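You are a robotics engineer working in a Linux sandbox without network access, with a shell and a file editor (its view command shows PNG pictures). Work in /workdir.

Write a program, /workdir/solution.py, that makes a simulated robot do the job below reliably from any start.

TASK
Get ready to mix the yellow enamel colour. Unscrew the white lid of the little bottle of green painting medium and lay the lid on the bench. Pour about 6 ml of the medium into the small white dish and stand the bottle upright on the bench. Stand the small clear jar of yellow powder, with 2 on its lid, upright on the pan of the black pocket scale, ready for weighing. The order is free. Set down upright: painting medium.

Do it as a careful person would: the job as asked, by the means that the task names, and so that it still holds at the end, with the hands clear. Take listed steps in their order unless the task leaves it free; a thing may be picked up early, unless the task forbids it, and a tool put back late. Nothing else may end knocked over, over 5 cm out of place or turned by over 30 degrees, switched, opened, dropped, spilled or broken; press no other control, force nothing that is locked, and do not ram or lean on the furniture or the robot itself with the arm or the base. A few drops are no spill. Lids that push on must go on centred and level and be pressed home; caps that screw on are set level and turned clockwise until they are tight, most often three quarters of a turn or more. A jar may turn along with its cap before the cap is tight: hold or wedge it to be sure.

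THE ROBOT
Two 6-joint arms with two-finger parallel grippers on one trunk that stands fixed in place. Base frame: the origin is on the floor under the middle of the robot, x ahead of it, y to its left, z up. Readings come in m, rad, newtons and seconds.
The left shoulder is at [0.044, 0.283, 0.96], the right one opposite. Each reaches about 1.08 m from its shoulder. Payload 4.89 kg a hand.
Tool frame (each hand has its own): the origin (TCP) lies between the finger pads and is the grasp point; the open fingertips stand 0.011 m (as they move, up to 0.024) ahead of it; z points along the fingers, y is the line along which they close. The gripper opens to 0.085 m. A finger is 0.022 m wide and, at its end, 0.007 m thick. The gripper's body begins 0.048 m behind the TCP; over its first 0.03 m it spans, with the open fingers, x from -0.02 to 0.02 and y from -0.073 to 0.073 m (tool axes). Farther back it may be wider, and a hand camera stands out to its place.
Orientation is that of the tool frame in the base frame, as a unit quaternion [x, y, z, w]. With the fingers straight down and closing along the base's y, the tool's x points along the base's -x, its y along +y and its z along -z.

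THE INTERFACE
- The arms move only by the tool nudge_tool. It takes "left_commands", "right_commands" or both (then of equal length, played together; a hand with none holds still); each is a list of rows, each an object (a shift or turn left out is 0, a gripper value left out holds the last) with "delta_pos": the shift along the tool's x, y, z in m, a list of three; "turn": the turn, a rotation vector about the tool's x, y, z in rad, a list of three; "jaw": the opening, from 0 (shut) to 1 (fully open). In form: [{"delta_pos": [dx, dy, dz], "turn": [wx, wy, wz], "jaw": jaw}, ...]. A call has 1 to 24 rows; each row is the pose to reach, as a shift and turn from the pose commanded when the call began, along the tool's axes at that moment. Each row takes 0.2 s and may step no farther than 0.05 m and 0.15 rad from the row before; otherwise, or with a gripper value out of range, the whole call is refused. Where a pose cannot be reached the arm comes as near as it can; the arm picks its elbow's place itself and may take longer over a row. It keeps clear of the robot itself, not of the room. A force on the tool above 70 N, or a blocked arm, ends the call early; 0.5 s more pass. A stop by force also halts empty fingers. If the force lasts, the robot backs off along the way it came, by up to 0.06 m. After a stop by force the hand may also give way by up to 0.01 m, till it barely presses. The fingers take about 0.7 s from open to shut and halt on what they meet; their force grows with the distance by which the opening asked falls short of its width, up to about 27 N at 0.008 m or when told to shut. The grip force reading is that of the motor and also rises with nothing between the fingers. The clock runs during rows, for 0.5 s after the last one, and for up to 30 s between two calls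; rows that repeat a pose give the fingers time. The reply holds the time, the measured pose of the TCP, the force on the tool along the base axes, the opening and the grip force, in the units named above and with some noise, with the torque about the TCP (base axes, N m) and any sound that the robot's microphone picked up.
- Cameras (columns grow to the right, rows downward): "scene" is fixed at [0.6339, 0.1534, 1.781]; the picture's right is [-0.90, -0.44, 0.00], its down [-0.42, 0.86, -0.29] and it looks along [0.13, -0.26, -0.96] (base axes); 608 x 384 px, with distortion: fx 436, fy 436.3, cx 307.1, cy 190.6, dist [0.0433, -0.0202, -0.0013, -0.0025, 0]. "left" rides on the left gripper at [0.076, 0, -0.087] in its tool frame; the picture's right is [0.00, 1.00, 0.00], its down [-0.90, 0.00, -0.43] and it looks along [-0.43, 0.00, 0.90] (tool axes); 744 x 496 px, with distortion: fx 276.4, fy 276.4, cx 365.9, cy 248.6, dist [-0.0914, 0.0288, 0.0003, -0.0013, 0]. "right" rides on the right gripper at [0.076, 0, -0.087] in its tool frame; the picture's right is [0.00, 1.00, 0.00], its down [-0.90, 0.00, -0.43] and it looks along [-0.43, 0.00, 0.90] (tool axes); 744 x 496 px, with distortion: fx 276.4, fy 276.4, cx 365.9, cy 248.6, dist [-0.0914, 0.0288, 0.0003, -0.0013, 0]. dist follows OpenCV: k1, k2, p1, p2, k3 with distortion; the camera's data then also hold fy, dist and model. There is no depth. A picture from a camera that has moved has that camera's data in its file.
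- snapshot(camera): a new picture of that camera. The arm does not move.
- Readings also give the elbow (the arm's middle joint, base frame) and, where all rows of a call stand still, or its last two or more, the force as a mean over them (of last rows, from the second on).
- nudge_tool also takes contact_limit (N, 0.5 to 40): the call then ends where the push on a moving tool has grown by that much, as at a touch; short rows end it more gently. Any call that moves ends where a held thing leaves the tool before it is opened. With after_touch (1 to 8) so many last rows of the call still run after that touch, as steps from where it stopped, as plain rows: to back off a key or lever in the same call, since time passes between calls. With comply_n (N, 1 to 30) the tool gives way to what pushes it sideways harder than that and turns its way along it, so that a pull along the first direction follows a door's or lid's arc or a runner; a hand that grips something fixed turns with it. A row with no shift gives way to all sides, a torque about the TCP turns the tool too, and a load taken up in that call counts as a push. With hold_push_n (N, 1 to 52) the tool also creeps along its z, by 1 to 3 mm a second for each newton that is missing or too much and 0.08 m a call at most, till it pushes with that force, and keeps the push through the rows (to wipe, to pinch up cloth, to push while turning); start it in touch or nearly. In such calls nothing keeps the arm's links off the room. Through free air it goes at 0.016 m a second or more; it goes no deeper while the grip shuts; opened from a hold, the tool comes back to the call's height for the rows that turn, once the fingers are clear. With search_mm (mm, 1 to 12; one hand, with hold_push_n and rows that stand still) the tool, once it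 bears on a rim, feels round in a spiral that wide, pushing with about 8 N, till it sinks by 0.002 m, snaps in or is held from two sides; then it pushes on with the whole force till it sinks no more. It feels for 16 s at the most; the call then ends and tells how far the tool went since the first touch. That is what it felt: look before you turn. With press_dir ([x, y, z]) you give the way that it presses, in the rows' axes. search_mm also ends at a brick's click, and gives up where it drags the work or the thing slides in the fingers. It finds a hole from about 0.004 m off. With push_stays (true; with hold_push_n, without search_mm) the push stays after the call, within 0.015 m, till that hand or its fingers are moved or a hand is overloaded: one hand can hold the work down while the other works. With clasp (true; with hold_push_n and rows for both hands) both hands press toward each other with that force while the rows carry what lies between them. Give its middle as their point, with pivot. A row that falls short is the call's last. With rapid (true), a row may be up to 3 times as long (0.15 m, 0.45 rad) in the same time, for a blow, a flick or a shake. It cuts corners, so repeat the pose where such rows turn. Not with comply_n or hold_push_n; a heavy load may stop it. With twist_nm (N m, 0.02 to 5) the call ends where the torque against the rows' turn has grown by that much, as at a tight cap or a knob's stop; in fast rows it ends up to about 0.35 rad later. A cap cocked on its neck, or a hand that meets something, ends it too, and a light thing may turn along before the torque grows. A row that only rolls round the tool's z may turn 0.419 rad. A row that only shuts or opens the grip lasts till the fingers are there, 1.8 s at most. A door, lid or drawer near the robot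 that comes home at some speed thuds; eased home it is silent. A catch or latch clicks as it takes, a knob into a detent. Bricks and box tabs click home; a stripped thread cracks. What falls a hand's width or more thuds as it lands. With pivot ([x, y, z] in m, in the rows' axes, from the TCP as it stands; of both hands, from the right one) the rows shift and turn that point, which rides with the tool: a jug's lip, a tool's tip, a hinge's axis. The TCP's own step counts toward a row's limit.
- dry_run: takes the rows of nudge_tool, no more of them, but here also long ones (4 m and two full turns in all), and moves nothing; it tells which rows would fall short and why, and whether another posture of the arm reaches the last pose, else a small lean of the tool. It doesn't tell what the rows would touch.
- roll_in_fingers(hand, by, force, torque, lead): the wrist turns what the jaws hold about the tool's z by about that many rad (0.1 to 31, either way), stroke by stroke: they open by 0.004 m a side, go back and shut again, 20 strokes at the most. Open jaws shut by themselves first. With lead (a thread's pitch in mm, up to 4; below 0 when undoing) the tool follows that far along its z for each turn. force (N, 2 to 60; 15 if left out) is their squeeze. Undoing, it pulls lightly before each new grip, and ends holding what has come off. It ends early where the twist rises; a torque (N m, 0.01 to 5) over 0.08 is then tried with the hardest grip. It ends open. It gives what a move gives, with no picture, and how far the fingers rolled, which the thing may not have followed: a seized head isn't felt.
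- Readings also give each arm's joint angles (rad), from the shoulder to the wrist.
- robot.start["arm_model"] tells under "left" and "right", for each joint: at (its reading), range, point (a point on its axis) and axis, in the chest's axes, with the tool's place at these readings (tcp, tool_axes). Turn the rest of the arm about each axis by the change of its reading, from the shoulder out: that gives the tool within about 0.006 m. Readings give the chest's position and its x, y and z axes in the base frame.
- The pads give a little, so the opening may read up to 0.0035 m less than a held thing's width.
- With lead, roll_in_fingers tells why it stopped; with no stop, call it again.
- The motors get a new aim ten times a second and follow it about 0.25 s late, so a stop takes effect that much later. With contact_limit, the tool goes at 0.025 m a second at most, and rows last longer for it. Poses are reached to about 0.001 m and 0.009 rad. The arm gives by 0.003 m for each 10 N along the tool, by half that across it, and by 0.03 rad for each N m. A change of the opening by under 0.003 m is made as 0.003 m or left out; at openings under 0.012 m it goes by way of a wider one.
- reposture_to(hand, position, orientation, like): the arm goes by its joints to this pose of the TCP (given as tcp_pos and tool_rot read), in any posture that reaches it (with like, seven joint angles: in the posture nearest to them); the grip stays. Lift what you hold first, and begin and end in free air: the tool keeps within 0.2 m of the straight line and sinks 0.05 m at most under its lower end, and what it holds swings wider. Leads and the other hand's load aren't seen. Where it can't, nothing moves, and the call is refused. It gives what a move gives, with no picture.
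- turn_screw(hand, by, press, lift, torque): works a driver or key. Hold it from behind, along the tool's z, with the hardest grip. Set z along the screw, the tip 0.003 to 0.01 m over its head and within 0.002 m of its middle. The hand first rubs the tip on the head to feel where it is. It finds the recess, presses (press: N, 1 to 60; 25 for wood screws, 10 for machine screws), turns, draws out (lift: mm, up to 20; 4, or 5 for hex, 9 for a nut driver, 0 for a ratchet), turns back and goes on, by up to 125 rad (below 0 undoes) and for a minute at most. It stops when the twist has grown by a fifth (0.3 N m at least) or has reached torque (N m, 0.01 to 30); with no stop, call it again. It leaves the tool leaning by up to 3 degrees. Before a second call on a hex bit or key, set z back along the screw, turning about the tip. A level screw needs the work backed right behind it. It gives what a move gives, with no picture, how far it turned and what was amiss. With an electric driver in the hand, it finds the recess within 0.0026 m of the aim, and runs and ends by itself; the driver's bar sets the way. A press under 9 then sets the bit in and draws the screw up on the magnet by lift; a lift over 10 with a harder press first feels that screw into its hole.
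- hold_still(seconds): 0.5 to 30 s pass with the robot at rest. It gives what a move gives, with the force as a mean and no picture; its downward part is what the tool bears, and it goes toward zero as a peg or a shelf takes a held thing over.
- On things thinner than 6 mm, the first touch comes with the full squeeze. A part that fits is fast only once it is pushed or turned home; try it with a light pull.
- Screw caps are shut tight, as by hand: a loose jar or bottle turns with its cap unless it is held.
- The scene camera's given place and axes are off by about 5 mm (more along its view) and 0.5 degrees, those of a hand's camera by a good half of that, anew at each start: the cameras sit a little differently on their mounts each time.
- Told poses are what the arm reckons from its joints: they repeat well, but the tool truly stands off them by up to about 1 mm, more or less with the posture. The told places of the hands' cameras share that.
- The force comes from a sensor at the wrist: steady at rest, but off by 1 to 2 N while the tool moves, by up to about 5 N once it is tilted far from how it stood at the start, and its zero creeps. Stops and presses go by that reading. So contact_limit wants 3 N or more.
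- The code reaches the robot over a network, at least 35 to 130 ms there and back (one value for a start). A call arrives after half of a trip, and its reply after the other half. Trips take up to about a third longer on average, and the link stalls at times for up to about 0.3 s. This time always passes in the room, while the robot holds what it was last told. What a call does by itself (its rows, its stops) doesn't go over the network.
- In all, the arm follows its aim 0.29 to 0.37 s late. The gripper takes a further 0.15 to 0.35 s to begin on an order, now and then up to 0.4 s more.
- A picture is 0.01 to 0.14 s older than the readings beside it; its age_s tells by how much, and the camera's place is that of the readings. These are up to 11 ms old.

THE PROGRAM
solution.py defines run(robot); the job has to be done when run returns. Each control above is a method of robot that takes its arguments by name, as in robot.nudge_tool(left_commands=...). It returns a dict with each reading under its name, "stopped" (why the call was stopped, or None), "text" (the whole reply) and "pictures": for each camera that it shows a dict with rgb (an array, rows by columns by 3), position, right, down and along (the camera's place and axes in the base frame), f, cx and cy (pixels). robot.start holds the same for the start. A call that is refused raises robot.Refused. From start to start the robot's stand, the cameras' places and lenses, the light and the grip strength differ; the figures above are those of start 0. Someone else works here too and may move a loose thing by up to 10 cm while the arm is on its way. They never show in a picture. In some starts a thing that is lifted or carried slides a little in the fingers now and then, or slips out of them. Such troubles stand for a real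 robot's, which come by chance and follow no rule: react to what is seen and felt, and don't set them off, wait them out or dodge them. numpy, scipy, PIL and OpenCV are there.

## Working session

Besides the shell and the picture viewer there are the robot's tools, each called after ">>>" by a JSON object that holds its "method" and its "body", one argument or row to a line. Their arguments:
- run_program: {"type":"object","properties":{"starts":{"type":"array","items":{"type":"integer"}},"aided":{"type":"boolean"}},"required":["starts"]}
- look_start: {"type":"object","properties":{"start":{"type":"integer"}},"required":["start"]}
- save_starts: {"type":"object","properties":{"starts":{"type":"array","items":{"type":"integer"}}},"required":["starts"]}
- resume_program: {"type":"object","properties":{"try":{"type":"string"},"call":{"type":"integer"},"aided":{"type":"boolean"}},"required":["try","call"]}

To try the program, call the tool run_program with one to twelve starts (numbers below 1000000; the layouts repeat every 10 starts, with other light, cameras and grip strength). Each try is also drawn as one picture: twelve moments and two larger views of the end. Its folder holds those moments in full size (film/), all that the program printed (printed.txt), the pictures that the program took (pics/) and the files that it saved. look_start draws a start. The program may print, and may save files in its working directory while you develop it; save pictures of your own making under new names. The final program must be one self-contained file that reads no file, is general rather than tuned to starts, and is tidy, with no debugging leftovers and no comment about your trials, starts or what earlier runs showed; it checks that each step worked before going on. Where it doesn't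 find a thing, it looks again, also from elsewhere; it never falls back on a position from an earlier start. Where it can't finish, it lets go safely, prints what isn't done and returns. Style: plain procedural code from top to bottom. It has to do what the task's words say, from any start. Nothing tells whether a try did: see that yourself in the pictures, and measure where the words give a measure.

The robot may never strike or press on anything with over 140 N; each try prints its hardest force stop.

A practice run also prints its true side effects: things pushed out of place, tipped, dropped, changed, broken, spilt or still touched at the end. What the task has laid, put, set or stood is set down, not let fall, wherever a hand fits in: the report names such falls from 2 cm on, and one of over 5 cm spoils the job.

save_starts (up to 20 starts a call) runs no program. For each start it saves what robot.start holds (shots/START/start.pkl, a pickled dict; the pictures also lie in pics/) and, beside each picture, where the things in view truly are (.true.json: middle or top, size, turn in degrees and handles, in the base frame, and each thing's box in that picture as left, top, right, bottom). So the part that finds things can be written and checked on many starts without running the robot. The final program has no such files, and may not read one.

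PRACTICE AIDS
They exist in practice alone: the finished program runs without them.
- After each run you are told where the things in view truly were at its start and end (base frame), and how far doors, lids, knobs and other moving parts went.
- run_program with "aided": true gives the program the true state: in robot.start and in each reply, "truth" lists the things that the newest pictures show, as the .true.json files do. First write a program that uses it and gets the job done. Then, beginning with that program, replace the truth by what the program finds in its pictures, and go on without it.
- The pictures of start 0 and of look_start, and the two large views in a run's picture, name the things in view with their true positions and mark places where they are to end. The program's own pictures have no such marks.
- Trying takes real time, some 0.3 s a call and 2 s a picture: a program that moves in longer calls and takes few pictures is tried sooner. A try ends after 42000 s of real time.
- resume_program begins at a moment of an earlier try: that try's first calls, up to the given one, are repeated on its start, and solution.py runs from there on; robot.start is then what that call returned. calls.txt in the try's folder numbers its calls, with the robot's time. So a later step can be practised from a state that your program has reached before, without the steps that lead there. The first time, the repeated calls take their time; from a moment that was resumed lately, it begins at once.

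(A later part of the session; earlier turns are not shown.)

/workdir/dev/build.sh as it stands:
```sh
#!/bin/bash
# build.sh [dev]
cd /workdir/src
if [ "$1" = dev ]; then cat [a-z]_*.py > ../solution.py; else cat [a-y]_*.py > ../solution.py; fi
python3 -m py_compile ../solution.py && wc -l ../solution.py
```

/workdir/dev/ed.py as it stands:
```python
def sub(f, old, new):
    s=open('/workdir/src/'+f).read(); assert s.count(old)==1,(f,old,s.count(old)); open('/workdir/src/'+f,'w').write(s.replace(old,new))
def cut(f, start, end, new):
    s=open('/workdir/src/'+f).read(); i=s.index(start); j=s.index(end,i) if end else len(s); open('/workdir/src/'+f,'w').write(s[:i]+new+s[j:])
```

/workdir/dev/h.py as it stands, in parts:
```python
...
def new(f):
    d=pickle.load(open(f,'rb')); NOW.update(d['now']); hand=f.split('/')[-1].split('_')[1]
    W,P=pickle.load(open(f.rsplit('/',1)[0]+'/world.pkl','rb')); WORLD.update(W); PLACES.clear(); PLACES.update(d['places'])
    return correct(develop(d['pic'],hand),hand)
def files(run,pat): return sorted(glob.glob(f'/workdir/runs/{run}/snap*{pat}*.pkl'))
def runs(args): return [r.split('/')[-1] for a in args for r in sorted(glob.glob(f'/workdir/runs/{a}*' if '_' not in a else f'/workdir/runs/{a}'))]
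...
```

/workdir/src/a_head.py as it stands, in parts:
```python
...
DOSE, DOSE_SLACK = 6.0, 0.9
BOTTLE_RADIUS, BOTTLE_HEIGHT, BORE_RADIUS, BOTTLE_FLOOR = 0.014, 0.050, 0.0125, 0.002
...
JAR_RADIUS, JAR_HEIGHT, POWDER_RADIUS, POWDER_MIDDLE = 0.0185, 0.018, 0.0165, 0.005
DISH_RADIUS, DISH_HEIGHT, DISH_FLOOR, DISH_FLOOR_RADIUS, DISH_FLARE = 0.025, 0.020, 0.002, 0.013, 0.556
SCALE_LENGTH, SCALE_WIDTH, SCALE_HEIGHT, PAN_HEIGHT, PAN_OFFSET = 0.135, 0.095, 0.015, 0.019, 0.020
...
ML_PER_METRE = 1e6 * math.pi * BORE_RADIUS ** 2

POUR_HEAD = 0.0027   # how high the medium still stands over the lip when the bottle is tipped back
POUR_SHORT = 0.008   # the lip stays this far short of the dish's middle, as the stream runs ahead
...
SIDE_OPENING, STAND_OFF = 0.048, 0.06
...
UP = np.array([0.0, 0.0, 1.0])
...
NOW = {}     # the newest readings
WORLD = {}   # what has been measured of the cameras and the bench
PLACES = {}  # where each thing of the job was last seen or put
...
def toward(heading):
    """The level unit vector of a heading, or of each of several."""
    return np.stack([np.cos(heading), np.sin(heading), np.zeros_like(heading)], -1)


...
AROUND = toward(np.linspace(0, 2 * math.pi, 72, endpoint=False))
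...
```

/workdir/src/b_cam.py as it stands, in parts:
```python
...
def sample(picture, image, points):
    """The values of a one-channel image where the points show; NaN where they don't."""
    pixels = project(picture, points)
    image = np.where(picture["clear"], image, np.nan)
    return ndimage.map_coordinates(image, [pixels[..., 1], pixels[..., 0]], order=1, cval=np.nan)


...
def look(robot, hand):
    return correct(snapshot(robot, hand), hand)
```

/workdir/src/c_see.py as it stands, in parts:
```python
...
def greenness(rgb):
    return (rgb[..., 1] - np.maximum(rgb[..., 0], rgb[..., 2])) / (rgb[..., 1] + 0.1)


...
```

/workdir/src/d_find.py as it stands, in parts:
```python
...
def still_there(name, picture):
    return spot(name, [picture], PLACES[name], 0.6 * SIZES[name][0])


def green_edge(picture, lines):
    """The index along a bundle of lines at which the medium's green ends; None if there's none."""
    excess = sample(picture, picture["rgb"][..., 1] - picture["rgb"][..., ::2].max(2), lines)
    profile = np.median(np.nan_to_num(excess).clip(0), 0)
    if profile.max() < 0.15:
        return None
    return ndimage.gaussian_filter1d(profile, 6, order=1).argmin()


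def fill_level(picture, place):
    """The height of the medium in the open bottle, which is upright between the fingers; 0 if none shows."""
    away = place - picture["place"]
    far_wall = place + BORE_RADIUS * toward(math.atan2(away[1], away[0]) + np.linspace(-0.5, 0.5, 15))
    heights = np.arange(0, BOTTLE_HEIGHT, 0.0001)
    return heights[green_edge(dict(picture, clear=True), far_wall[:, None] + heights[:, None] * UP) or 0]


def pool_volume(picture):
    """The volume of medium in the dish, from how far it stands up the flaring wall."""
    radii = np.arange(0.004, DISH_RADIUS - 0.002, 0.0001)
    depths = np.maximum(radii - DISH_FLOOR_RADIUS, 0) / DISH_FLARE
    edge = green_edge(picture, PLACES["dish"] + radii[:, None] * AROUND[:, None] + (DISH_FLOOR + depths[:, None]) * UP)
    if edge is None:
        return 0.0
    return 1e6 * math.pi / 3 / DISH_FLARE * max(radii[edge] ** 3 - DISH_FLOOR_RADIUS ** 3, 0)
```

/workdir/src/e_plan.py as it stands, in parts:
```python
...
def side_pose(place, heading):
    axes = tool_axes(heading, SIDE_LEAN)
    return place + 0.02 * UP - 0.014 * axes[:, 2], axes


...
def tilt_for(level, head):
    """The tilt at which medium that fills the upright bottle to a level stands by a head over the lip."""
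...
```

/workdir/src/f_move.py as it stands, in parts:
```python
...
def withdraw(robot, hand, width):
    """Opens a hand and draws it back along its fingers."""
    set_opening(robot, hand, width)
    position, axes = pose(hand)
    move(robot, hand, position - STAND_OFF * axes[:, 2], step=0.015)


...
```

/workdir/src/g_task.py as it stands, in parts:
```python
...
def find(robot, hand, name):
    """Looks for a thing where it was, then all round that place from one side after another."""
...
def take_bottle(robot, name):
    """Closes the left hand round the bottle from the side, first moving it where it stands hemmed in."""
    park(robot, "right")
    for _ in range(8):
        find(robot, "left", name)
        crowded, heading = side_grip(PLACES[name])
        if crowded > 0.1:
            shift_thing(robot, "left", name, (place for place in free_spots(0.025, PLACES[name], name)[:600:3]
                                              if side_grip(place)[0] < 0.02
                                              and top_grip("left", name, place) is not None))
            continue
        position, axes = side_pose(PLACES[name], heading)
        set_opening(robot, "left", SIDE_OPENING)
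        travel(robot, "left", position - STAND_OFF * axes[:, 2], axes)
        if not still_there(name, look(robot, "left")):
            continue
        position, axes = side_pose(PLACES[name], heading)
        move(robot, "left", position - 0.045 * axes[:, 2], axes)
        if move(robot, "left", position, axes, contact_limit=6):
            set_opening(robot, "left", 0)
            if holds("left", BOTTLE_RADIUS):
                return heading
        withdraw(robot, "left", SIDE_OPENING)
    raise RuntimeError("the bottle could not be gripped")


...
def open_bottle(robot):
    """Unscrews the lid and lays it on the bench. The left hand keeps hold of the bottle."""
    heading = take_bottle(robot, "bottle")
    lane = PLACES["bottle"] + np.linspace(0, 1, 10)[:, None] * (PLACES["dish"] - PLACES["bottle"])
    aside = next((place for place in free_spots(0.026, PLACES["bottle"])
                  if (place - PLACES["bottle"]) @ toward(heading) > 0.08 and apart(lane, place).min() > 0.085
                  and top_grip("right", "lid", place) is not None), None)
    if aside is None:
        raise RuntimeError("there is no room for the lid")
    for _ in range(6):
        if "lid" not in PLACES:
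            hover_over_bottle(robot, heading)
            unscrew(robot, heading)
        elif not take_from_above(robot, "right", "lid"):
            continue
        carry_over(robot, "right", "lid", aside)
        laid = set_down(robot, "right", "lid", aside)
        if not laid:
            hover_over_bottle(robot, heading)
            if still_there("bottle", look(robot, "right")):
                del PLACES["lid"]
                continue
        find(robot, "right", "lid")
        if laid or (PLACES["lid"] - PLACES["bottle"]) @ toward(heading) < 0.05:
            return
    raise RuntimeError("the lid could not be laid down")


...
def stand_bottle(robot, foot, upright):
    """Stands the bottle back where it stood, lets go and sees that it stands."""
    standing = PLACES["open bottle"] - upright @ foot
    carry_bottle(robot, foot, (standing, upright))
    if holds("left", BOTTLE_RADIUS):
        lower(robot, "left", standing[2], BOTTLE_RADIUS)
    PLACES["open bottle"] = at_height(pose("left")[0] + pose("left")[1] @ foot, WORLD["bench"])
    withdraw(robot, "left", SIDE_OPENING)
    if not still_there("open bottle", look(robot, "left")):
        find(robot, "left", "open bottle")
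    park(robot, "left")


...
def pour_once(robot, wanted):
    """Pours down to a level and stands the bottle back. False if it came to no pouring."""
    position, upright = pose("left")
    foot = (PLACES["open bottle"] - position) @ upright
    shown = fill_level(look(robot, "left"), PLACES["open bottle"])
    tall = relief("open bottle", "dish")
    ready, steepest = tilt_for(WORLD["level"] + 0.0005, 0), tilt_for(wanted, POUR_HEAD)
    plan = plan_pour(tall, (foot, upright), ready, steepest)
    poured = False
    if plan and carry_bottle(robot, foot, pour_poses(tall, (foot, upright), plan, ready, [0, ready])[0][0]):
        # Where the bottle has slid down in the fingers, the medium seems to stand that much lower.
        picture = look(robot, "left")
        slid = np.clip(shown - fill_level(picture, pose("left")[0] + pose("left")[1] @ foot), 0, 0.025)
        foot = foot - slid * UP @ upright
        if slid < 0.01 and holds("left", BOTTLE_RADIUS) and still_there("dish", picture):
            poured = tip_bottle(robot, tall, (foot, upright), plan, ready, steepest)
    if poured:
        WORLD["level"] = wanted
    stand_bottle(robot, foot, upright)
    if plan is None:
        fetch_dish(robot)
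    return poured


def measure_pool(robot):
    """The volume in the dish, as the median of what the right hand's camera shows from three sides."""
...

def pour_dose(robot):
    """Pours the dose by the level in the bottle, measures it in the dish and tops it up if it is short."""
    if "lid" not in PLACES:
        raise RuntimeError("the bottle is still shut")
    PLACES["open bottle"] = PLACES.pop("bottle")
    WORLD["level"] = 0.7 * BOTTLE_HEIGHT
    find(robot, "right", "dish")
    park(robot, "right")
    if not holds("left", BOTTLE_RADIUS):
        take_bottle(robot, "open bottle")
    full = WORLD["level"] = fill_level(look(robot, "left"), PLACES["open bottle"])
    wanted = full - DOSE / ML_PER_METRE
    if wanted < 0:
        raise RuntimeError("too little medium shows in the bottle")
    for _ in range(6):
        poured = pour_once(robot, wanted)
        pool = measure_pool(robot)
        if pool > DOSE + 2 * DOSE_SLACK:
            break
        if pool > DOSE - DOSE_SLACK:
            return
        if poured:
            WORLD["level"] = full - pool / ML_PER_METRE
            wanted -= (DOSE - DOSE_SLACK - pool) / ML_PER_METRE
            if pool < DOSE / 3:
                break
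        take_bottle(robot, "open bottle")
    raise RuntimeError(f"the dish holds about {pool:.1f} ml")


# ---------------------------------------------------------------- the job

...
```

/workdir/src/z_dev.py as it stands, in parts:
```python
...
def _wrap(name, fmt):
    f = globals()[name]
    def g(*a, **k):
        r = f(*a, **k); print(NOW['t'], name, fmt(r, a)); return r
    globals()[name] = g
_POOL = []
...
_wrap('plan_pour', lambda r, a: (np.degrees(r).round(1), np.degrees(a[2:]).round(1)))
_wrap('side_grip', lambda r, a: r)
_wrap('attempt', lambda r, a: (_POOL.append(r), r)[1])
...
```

View /workdir/pics/m.png

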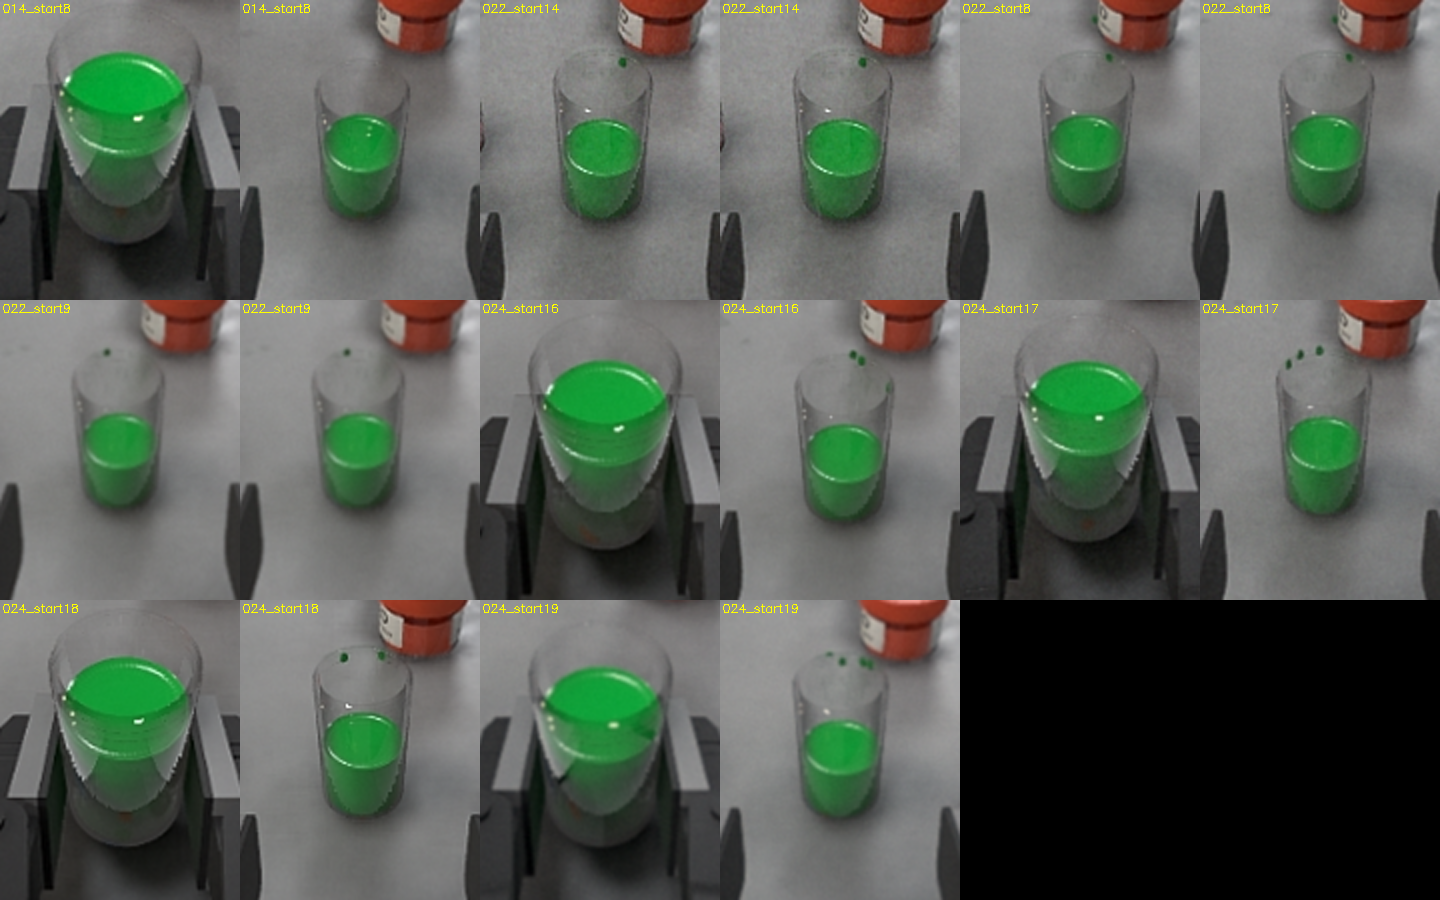

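```bash
cd /workdir; cp -r src dev/src_v2; cat > /tmp/e.py <<'EOF'
exec(open('/workdir/dev/ed.py').read())
cut('d_find.py','def fill_level','def pool_volume','''def far_side(picture, place):
    """A fan of level unit vectors that lead from a place away from the camera."""
    away = place - picture["place"]
    return toward(math.atan2(away[1], away[0]) + np.linspace(-0.45, 0.45, 15))[:, None]


def fill_level(picture, place):
    """The height of the medium in the open, upright bottle at a place; 0 if none shows."""
    heights = np.arange(0, BOTTLE_HEIGHT, 0.0001)
    far_wall = place + BORE_RADIUS * far_side(picture, place) + heights[:, None] * UP
    return heights[green_edge(dict(picture, clear=True), far_wall) or 0]


def gauge(picture):
    """Notes just where the open bottle stands, by the near edge of the medium's foot, and how full it is."""
    place = PLACES["open bottle"]
    radii, away = np.arange(0.006, 0.019, 0.0001), far_side(picture, place)
    edge = green_edge(picture, place + BOTTLE_FLOOR * UP - radii[:, None] * away)
    if edge is not None:
        PLACES["open bottle"] = place + (BORE_RADIUS - radii[edge]) * away.mean((0, 1))
    WORLD["level"] = fill_level(picture, PLACES["open bottle"])


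''')
sub('a_head.py','0.025, 0.020, 0.002, 0.013, 0.556','0.025, 0.020, 0.002, 0.015, 0.472')
EOF
python3 /tmp/e.py; cat > dev/v15.py <<'EOF'
exec(open('/workdir/dev/h.py').read())
for r in runs(sys.argv[1:]):
    out=[]
    for f in files(r,'standbottle')[:1]:
        for d in ([0,0,0],[0,.003,0],[0,-.003,0],[.002,0,0]):
            p=new(f); PLACES['open bottle']=PLACES.get('open bottle',PLACES.get('bottle'))+d; WORLD['level']=0.024
            ok=still_there('open bottle',p); a=PLACES['open bottle']; gauge(p)
            T=[t['centre'] for t in NOW.get('truth',[]) if t['name']=='painting medium bottle']
            out.append(f"{ok} {((a-T[0])[:2]*1000).round(1)} {((PLACES['open bottle']-T[0])[:2]*1000).round(1)} {WORLD['level']*1000:.1f}" if T else f"{WORLD['level']*1000:.1f}")
    pools=[round(pool_volume(new(f)),2) for f in files(r,'right_*measurepool')[-3:]]
    print(r,out[0],out[1:][-1],np.array(pools))
for t,l in ((69.9,21.9),(68.8,23.55),(68.9,24.6),(69.9,22.9)):
    hs=np.arange(0,0.004,0.00002); print(hs[np.argmin([abs(math.degrees(tilt_for(l/1000,h))-t) for h in hs])])
EOF
python3 dev/v15.py 014 022 024
```

```text
014_start10 True [-1.5 -6.5] [-1.  -1.5] 28.6 True [-1.5 -6.5] [-1.  -1.5] 28.6 []
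014_start11 True [-0.5 -6. ] [ 0.1 -0.8] 27.4 True [-0.5 -6. ] [ 0.1 -0.8] 27.4 []
014_start12 True [ 0.5 -3.5] [ 0.7 -0.9] 25.7 True [ 0.5 -3.5] [ 0.7 -0.9] 25.7 []
014_start13 True [ 0.5 -1. ] [0.6 0.6] 25.7 True [ 0.5 -1. ] [0.6 0.6] 25.7 []
014_start14 True [ 0.  -6.5] [ 0.5 -1.3] 28.0 True [ 0.  -6.5] [ 0.5 -1.3] 28.0 []
014_start15 True [ 0.  -2.5] [ 0.1 -0.7] 27.5 True [ 0.  -2.5] [ 0.1 -0.7] 27.5 []
014_start8 True [ 0.  -3.5] [ 0.4 -0.2] 27.6 True [ 0.  -3.5] [ 0.4 -0.2] 27.6 []Traceback (most recent call last):
  File "/workdir/dev/v15.py", line 11, in <module>
    print(r,out[0],out[1:][-1],np.array(pools))
            ~~~^^^
IndexError: list index out of range
```

```bash
cd /workdir; grep -n "def gauge\|def far_side\|def fill_level" src/d_find.py; grep -n DISH_FLARE src/a_head.py; sed -i 's/print(r,out\[0\],out\[1:\]\[-1\],np.array(pools))/print(r,out[:1],np.array(pools))/' dev/v15.py; python3 dev/v15.py 022 024
```

```text
124:def far_side(picture, place):
130:def fill_level(picture, place):
137:def gauge(picture):
25:DISH_RADIUS, DISH_HEIGHT, DISH_FLOOR, DISH_FLOOR_RADIUS, DISH_FLARE = 0.025, 0.020, 0.002, 0.015, 0.472
022_start14 ['True [-0.5 -3.2] [-0.3 -1.4] 23.5'] [6.56 6.11 7.97]
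022_start8 ['True [-0.3 -0.9] [-0.2  0.2] 24.4'] [6.33 5.67 7.02]
022_start9 ['True [-0.7 -2.2] [-0.6 -0.2] 23.6'] [7.25 5.89 7.25]
024_start16 ['True [0.5 0.1] [0.5 0.2] 21.7'] [7.97 7.49 8.22]
024_start17 ['True [ 1.  -0.8] [1.1 0.4] 23.6'] [7.02 6.11 6.56]
024_start18 ['True [-0.  -2.2] [ 0.1 -0.1] 24.6'] [7.02 5.24 7.02]
024_start19 ['True [ 0.5 -1.2] [0.6 0.2] 23.4'] [7.25 6.33 6.79]
0.00176
0.00194
0.0024200000000000003
0.00218
```

```bash
cd /workdir; sed -i 's/0.025, 0.020, 0.002, 0.015, 0.472/0.025, 0.020, 0.002, 0.013, 0.556/' src/a_head.py; cat > dev/v16.py <<'EOF'
exec(open('/workdir/dev/h.py').read())
for r in runs(sys.argv[1:]):
    P=[(new(f),PLACES['dish']) for f in files(r,'right_*measurepool')[-3:]]
    out=[]
    for DISH_FLOOR in (0.002,0.003,0.004,0.005):
        v=[]
        for p,d in P:
            PLACES['dish']=d; still_there('dish',p); v.append(pool_volume(p))
        out.append(np.round(v,1))
    # triangulated circle
    best=[]
    for h in np.arange(0.006,0.018,0.0005):
        cs=[];rs=[]
        for p,d in P:
            PLACES['dish']=d; still_there('dish',p); d=PLACES['dish']
            radii=np.arange(0.012,0.0225,0.0001); ex=sample(p,greenness(p['rgb']).clip(0,0.35),d+h*UP+radii[:,None]*AROUND[:,None])
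            e=radii[ndimage.gaussian_filter1d(np.nan_to_num(ex),5,axis=1,order=1).argmin(1)]
            x=least_squares(lambda x:x[0]+AROUND[:,:2]@x[1:]-e,[0.018,0,0],loss='cauchy',f_scale=0.0003).x
            cs.append(x[1:]); rs.append(x[0])
        best.append((np.abs(cs).mean(),h,np.array(rs)*1000))
    print(r,*out,min(best,key=lambda b:b[0])[1:])
EOF
python3 dev/v16.py 022 024
```

```text
022_start14 [7.2 7.  7.8] [7.  6.8 7.4] [6.7 6.7 7.2] [6.8 6.5 7. ] (np.float64(0.012500000000000006), array([18.5257, 18.496 , 18.5326]))
022_start8 [7.4 6.7 7.4] [7.2 6.8 7.2] [6.8 6.7 7. ] [6.7 6.5 6.7] (np.float64(0.012000000000000005), array([18.469 , 18.4507, 18.4178]))
022_start9 [7.2 6.8 7.6] [7.2 6.8 7.4] [7. 7. 7.] [6.7 6.8 6.5] (np.float64(0.013500000000000007), array([18.3734, 18.3797, 18.3643]))
024_start16 [8.2 8.2 8.4] [8.  7.8 8.4] [8.  7.8 8. ] [8.2 7.4 7.8] (np.float64(0.013500000000000007), array([18.9831, 18.9119, 18.9117]))
024_start17 [7.2 6.7 7.2] [6.8 6.7 7.2] [6.7 6.5 7. ] [6.7 6.5 6.7] (np.float64(0.012000000000000005), array([18.4443, 18.453 , 18.4471]))
024_start18 [7.4 6.8 7.4] [7.  6.7 7. ] [7.  6.7 6.7] [7.  6.5 6.3] (np.float64(0.012000000000000005), array([18.4016, 18.3645, 18.3889]))
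024_start19 [7.2 6.7 7.4] [7.2 6.7 7.2] [6.8 6.3 6.8] [6.7 6.1 6.5] (np.float64(0.012500000000000006), array([18.3552, 18.35  , 18.3558]))
```

```bash
cd /workdir; cat > /tmp/e.py <<'EOF'
exec(open('/workdir/dev/ed.py').read())
cut('d_find.py','def green_edge','def far_side','''def green_edge(picture, lines):
    """The index along a bundle of lines at which the medium's green ends; None if there's none."""
    excess = picture["rgb"][..., 1] - picture["rgb"][..., ::2].max(2)
    profiles = np.nan_to_num(sample(picture, excess, lines)).clip(0)
    if np.median(profiles.max(1)) < 0.15:
        return None
    return int(np.median(ndimage.gaussian_filter1d(profiles, 6, order=1).argmin(1)))


''')
sub('a_head.py','0.025, 0.020, 0.002, 0.013, 0.556','0.025, 0.020, 0.005, 0.014, 0.556')
EOF
python3 /tmp/e.py; sed -i 's/files(r,.right_\*measurepool.)\[-3:\]/files(r,"right_*measurepool")/' dev/v15.py; python3 dev/v15.py 022 024 | head -7; sed -i 's/lines)).clip(0)$/lines)).clip(0, 0.45)/' src/d_find.py;  python3 dev/v15.py 022 024 | head -7
```

```text
022_start14 ['True [-0.5 -3.2] [-0.3 -1.4] 23.4'] [5.82 5.63 5.63 5.63]
022_start8 ['True [-0.3 -0.9] [-0.2  0. ] 24.2'] [5.63 5.82 5.63 6.19]
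022_start9 ['True [-0.7 -2.2] [-0.6 -0.3] 23.8'] [6.19 6.37 6.   5.45]
024_start16 ['True [0.5 0.1] [0.5 0.3] 21.9'] [6.95 6.95 6.56 6.95]
024_start17 ['True [ 1.  -0.8] [1.1 0.4] 23.6'] [5.28 6.   5.63 5.28]
024_start18 ['True [-0.  -2.2] [0.2 0.1] 24.7'] [5.63 5.82 5.63 5.28]
024_start19 ['True [ 0.5 -1.2] [0.6 0.2] 23.3'] [4.58 5.82 5.63 5.82]
022_start14 ['True [-0.5 -3.2] [-0.3 -1.4] 23.5'] [6.37 6.37 6.37 6.19]
022_start8 ['True [-0.3 -0.9] [-0.2  0. ] 24.2'] [6.   6.19 6.37 6.37]
022_start9 ['True [-0.7 -2.2] [-0.6 -0.3] 23.8'] [6.56 6.56 6.56 6.  ]
024_start16 ['True [0.5 0.1] [0.5 0.3] 22.0'] [7.15 7.15 7.15 7.35]
024_start17 ['True [ 1.  -0.8] [1.1 0.4] 23.8'] [6.19 6.37 6.37 6.  ]
024_start18 ['True [-0.  -2.2] [0.2 0.1] 24.9'] [6.   6.19 6.19 6.19]
024_start19 ['True [ 0.5 -1.2] [0.6 0.2] 23.6'] [4.93 6.19 6.19 6.19]
```

```bash
cd /workdir; grep -h fill_level runs/022_start*/printed.txt | head; grep -n "clip(0, 0.45)" src/d_find.py; cat > /tmp/e.py <<'EOF'
exec(open('/workdir/dev/ed.py').read())
cut('d_find.py','def gauge','def pool_volume','''def gauge(picture):
    """Whether the open bottle is still there. Notes just where, by the near edge of the medium, and how full it is."""
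    noted = WORLD["level"]
    WORLD["level"] = fill_level(picture, PLACES["open bottle"])
    if not still_there("open bottle", picture):
        WORLD["level"] = noted
        return False
    place = PLACES["open bottle"]
    radii, away = np.arange(0.006, 0.019, 0.0001), far_side(picture, place)
    edge = green_edge(picture, place + BOTTLE_FLOOR * UP - radii[:, None] * away)
    if edge is not None:
        PLACES["open bottle"] = place + (BORE_RADIUS - radii[edge]) * away.mean((0, 1))
    WORLD["level"] = fill_level(picture, PLACES["open bottle"])
    return True


''')
sub('g_task.py','''        if not still_there(name, look(robot, "left")):
            continue
        position, axes = side_pose(PLACES[name], heading)
''','''        picture = look(robot, "left")
        if not (gauge(picture) if name == "open bottle" else still_there(name, picture)):
            continue
        position, axes = side_pose(PLACES[name], heading)
''')
sub('g_task.py','"""Unscrews the lid and lays it on the bench. The left hand keeps hold of the bottle."""','"""Unscrews the lid and lays it on the bench while the left hand holds the bottle."""')
sub('g_task.py','''@ toward(heading) < 0.05:
            return
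''','''@ toward(heading) < 0.05:
            withdraw(robot, "left", SIDE_OPENING)
            return
''')
sub('g_task.py','''    if not still_there("open bottle", look(robot, "left")):
        find(robot, "left", "open bottle")''','''    if not gauge(look(robot, "left")):
        find(robot, "left", "open bottle")''')
cut('g_task.py','def pour_dose','# ---------------------------------------------------------------- the job','''def pour_dose(robot):
    """Pours the dose, measures it both in the bottle and in the dish, and tops it up if it is short."""
    if "lid" not in PLACES:
        raise RuntimeError("the bottle is still shut")
    PLACES["open bottle"] = PLACES.pop("bottle")
    WORLD["level"] = BOTTLE_HEIGHT / 2
    find(robot, "right", "dish")
    take_bottle(robot, "open bottle")
    full = WORLD["level"]
    wanted = full - DOSE / ML_PER_METRE
    if wanted < 0:
        raise RuntimeError("too little medium shows in the bottle")
    for _ in range(6):
        poured = pour_once(robot, wanted)
        gone, pool = (full - WORLD["level"]) * ML_PER_METRE, measure_pool(robot)
        short = DOSE - (gone + pool) / 2
        if short < -2 * DOSE_SLACK or gone - pool > DOSE / 2:
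            break
        if short < DOSE_SLACK:
            return
        if poured:
            wanted -= (short - DOSE_SLACK) / ML_PER_METRE
        take_bottle(robot, "open bottle")
    raise RuntimeError(f"the dish holds about {pool:.1f} ml")


''')
sub('a_head.py','POUR_HEAD = 0.0027 ','POUR_HEAD = 0.0021 ')
EOF
python3 /tmp/e.py; cat src/z_dev.py | grep -n "fill_level"; dev/build.sh dev
```

```text
241.0 fill_level 36.3
242.2 fill_level 36.2
248.6 fill_level 36.1
281.0 fill_level 37.8
282.3 fill_level 37.9
288.8 fill_level 38.4
266.3 fill_level 37.5
267.4 fill_level 37.5
275.3 fill_level 37.0
118:    profiles = np.nan_to_num(sample(picture, excess, lines)).clip(0, 0.45)
47:_wrap('fill_level', lambda r, a: f'{r * 1000:.1f}')
1231 ../solution.py
```

```bash
cd /workdir; cat > /tmp/e.py <<'EOF'
exec(open('/workdir/dev/ed.py').read())
sub('g_task.py','WORLD["level"] = BOTTLE_HEIGHT / 2','WORLD["level"] = 0.7 * BOTTLE_HEIGHT')
sub('z_dev.py',"_wrap('side_grip'","_wrap('gauge', lambda r, a: (_POOL.append(f\"L{WORLD['level'] * 1000:.1f}\"), r, PLACES['open bottle'].round(4), round(WORLD['level'] * 1000, 1))[1:])\n_wrap('side_grip'")
EOF
python3 /tmp/e.py; dev/build.sh dev
```

```text
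1232 ../solution.py
```

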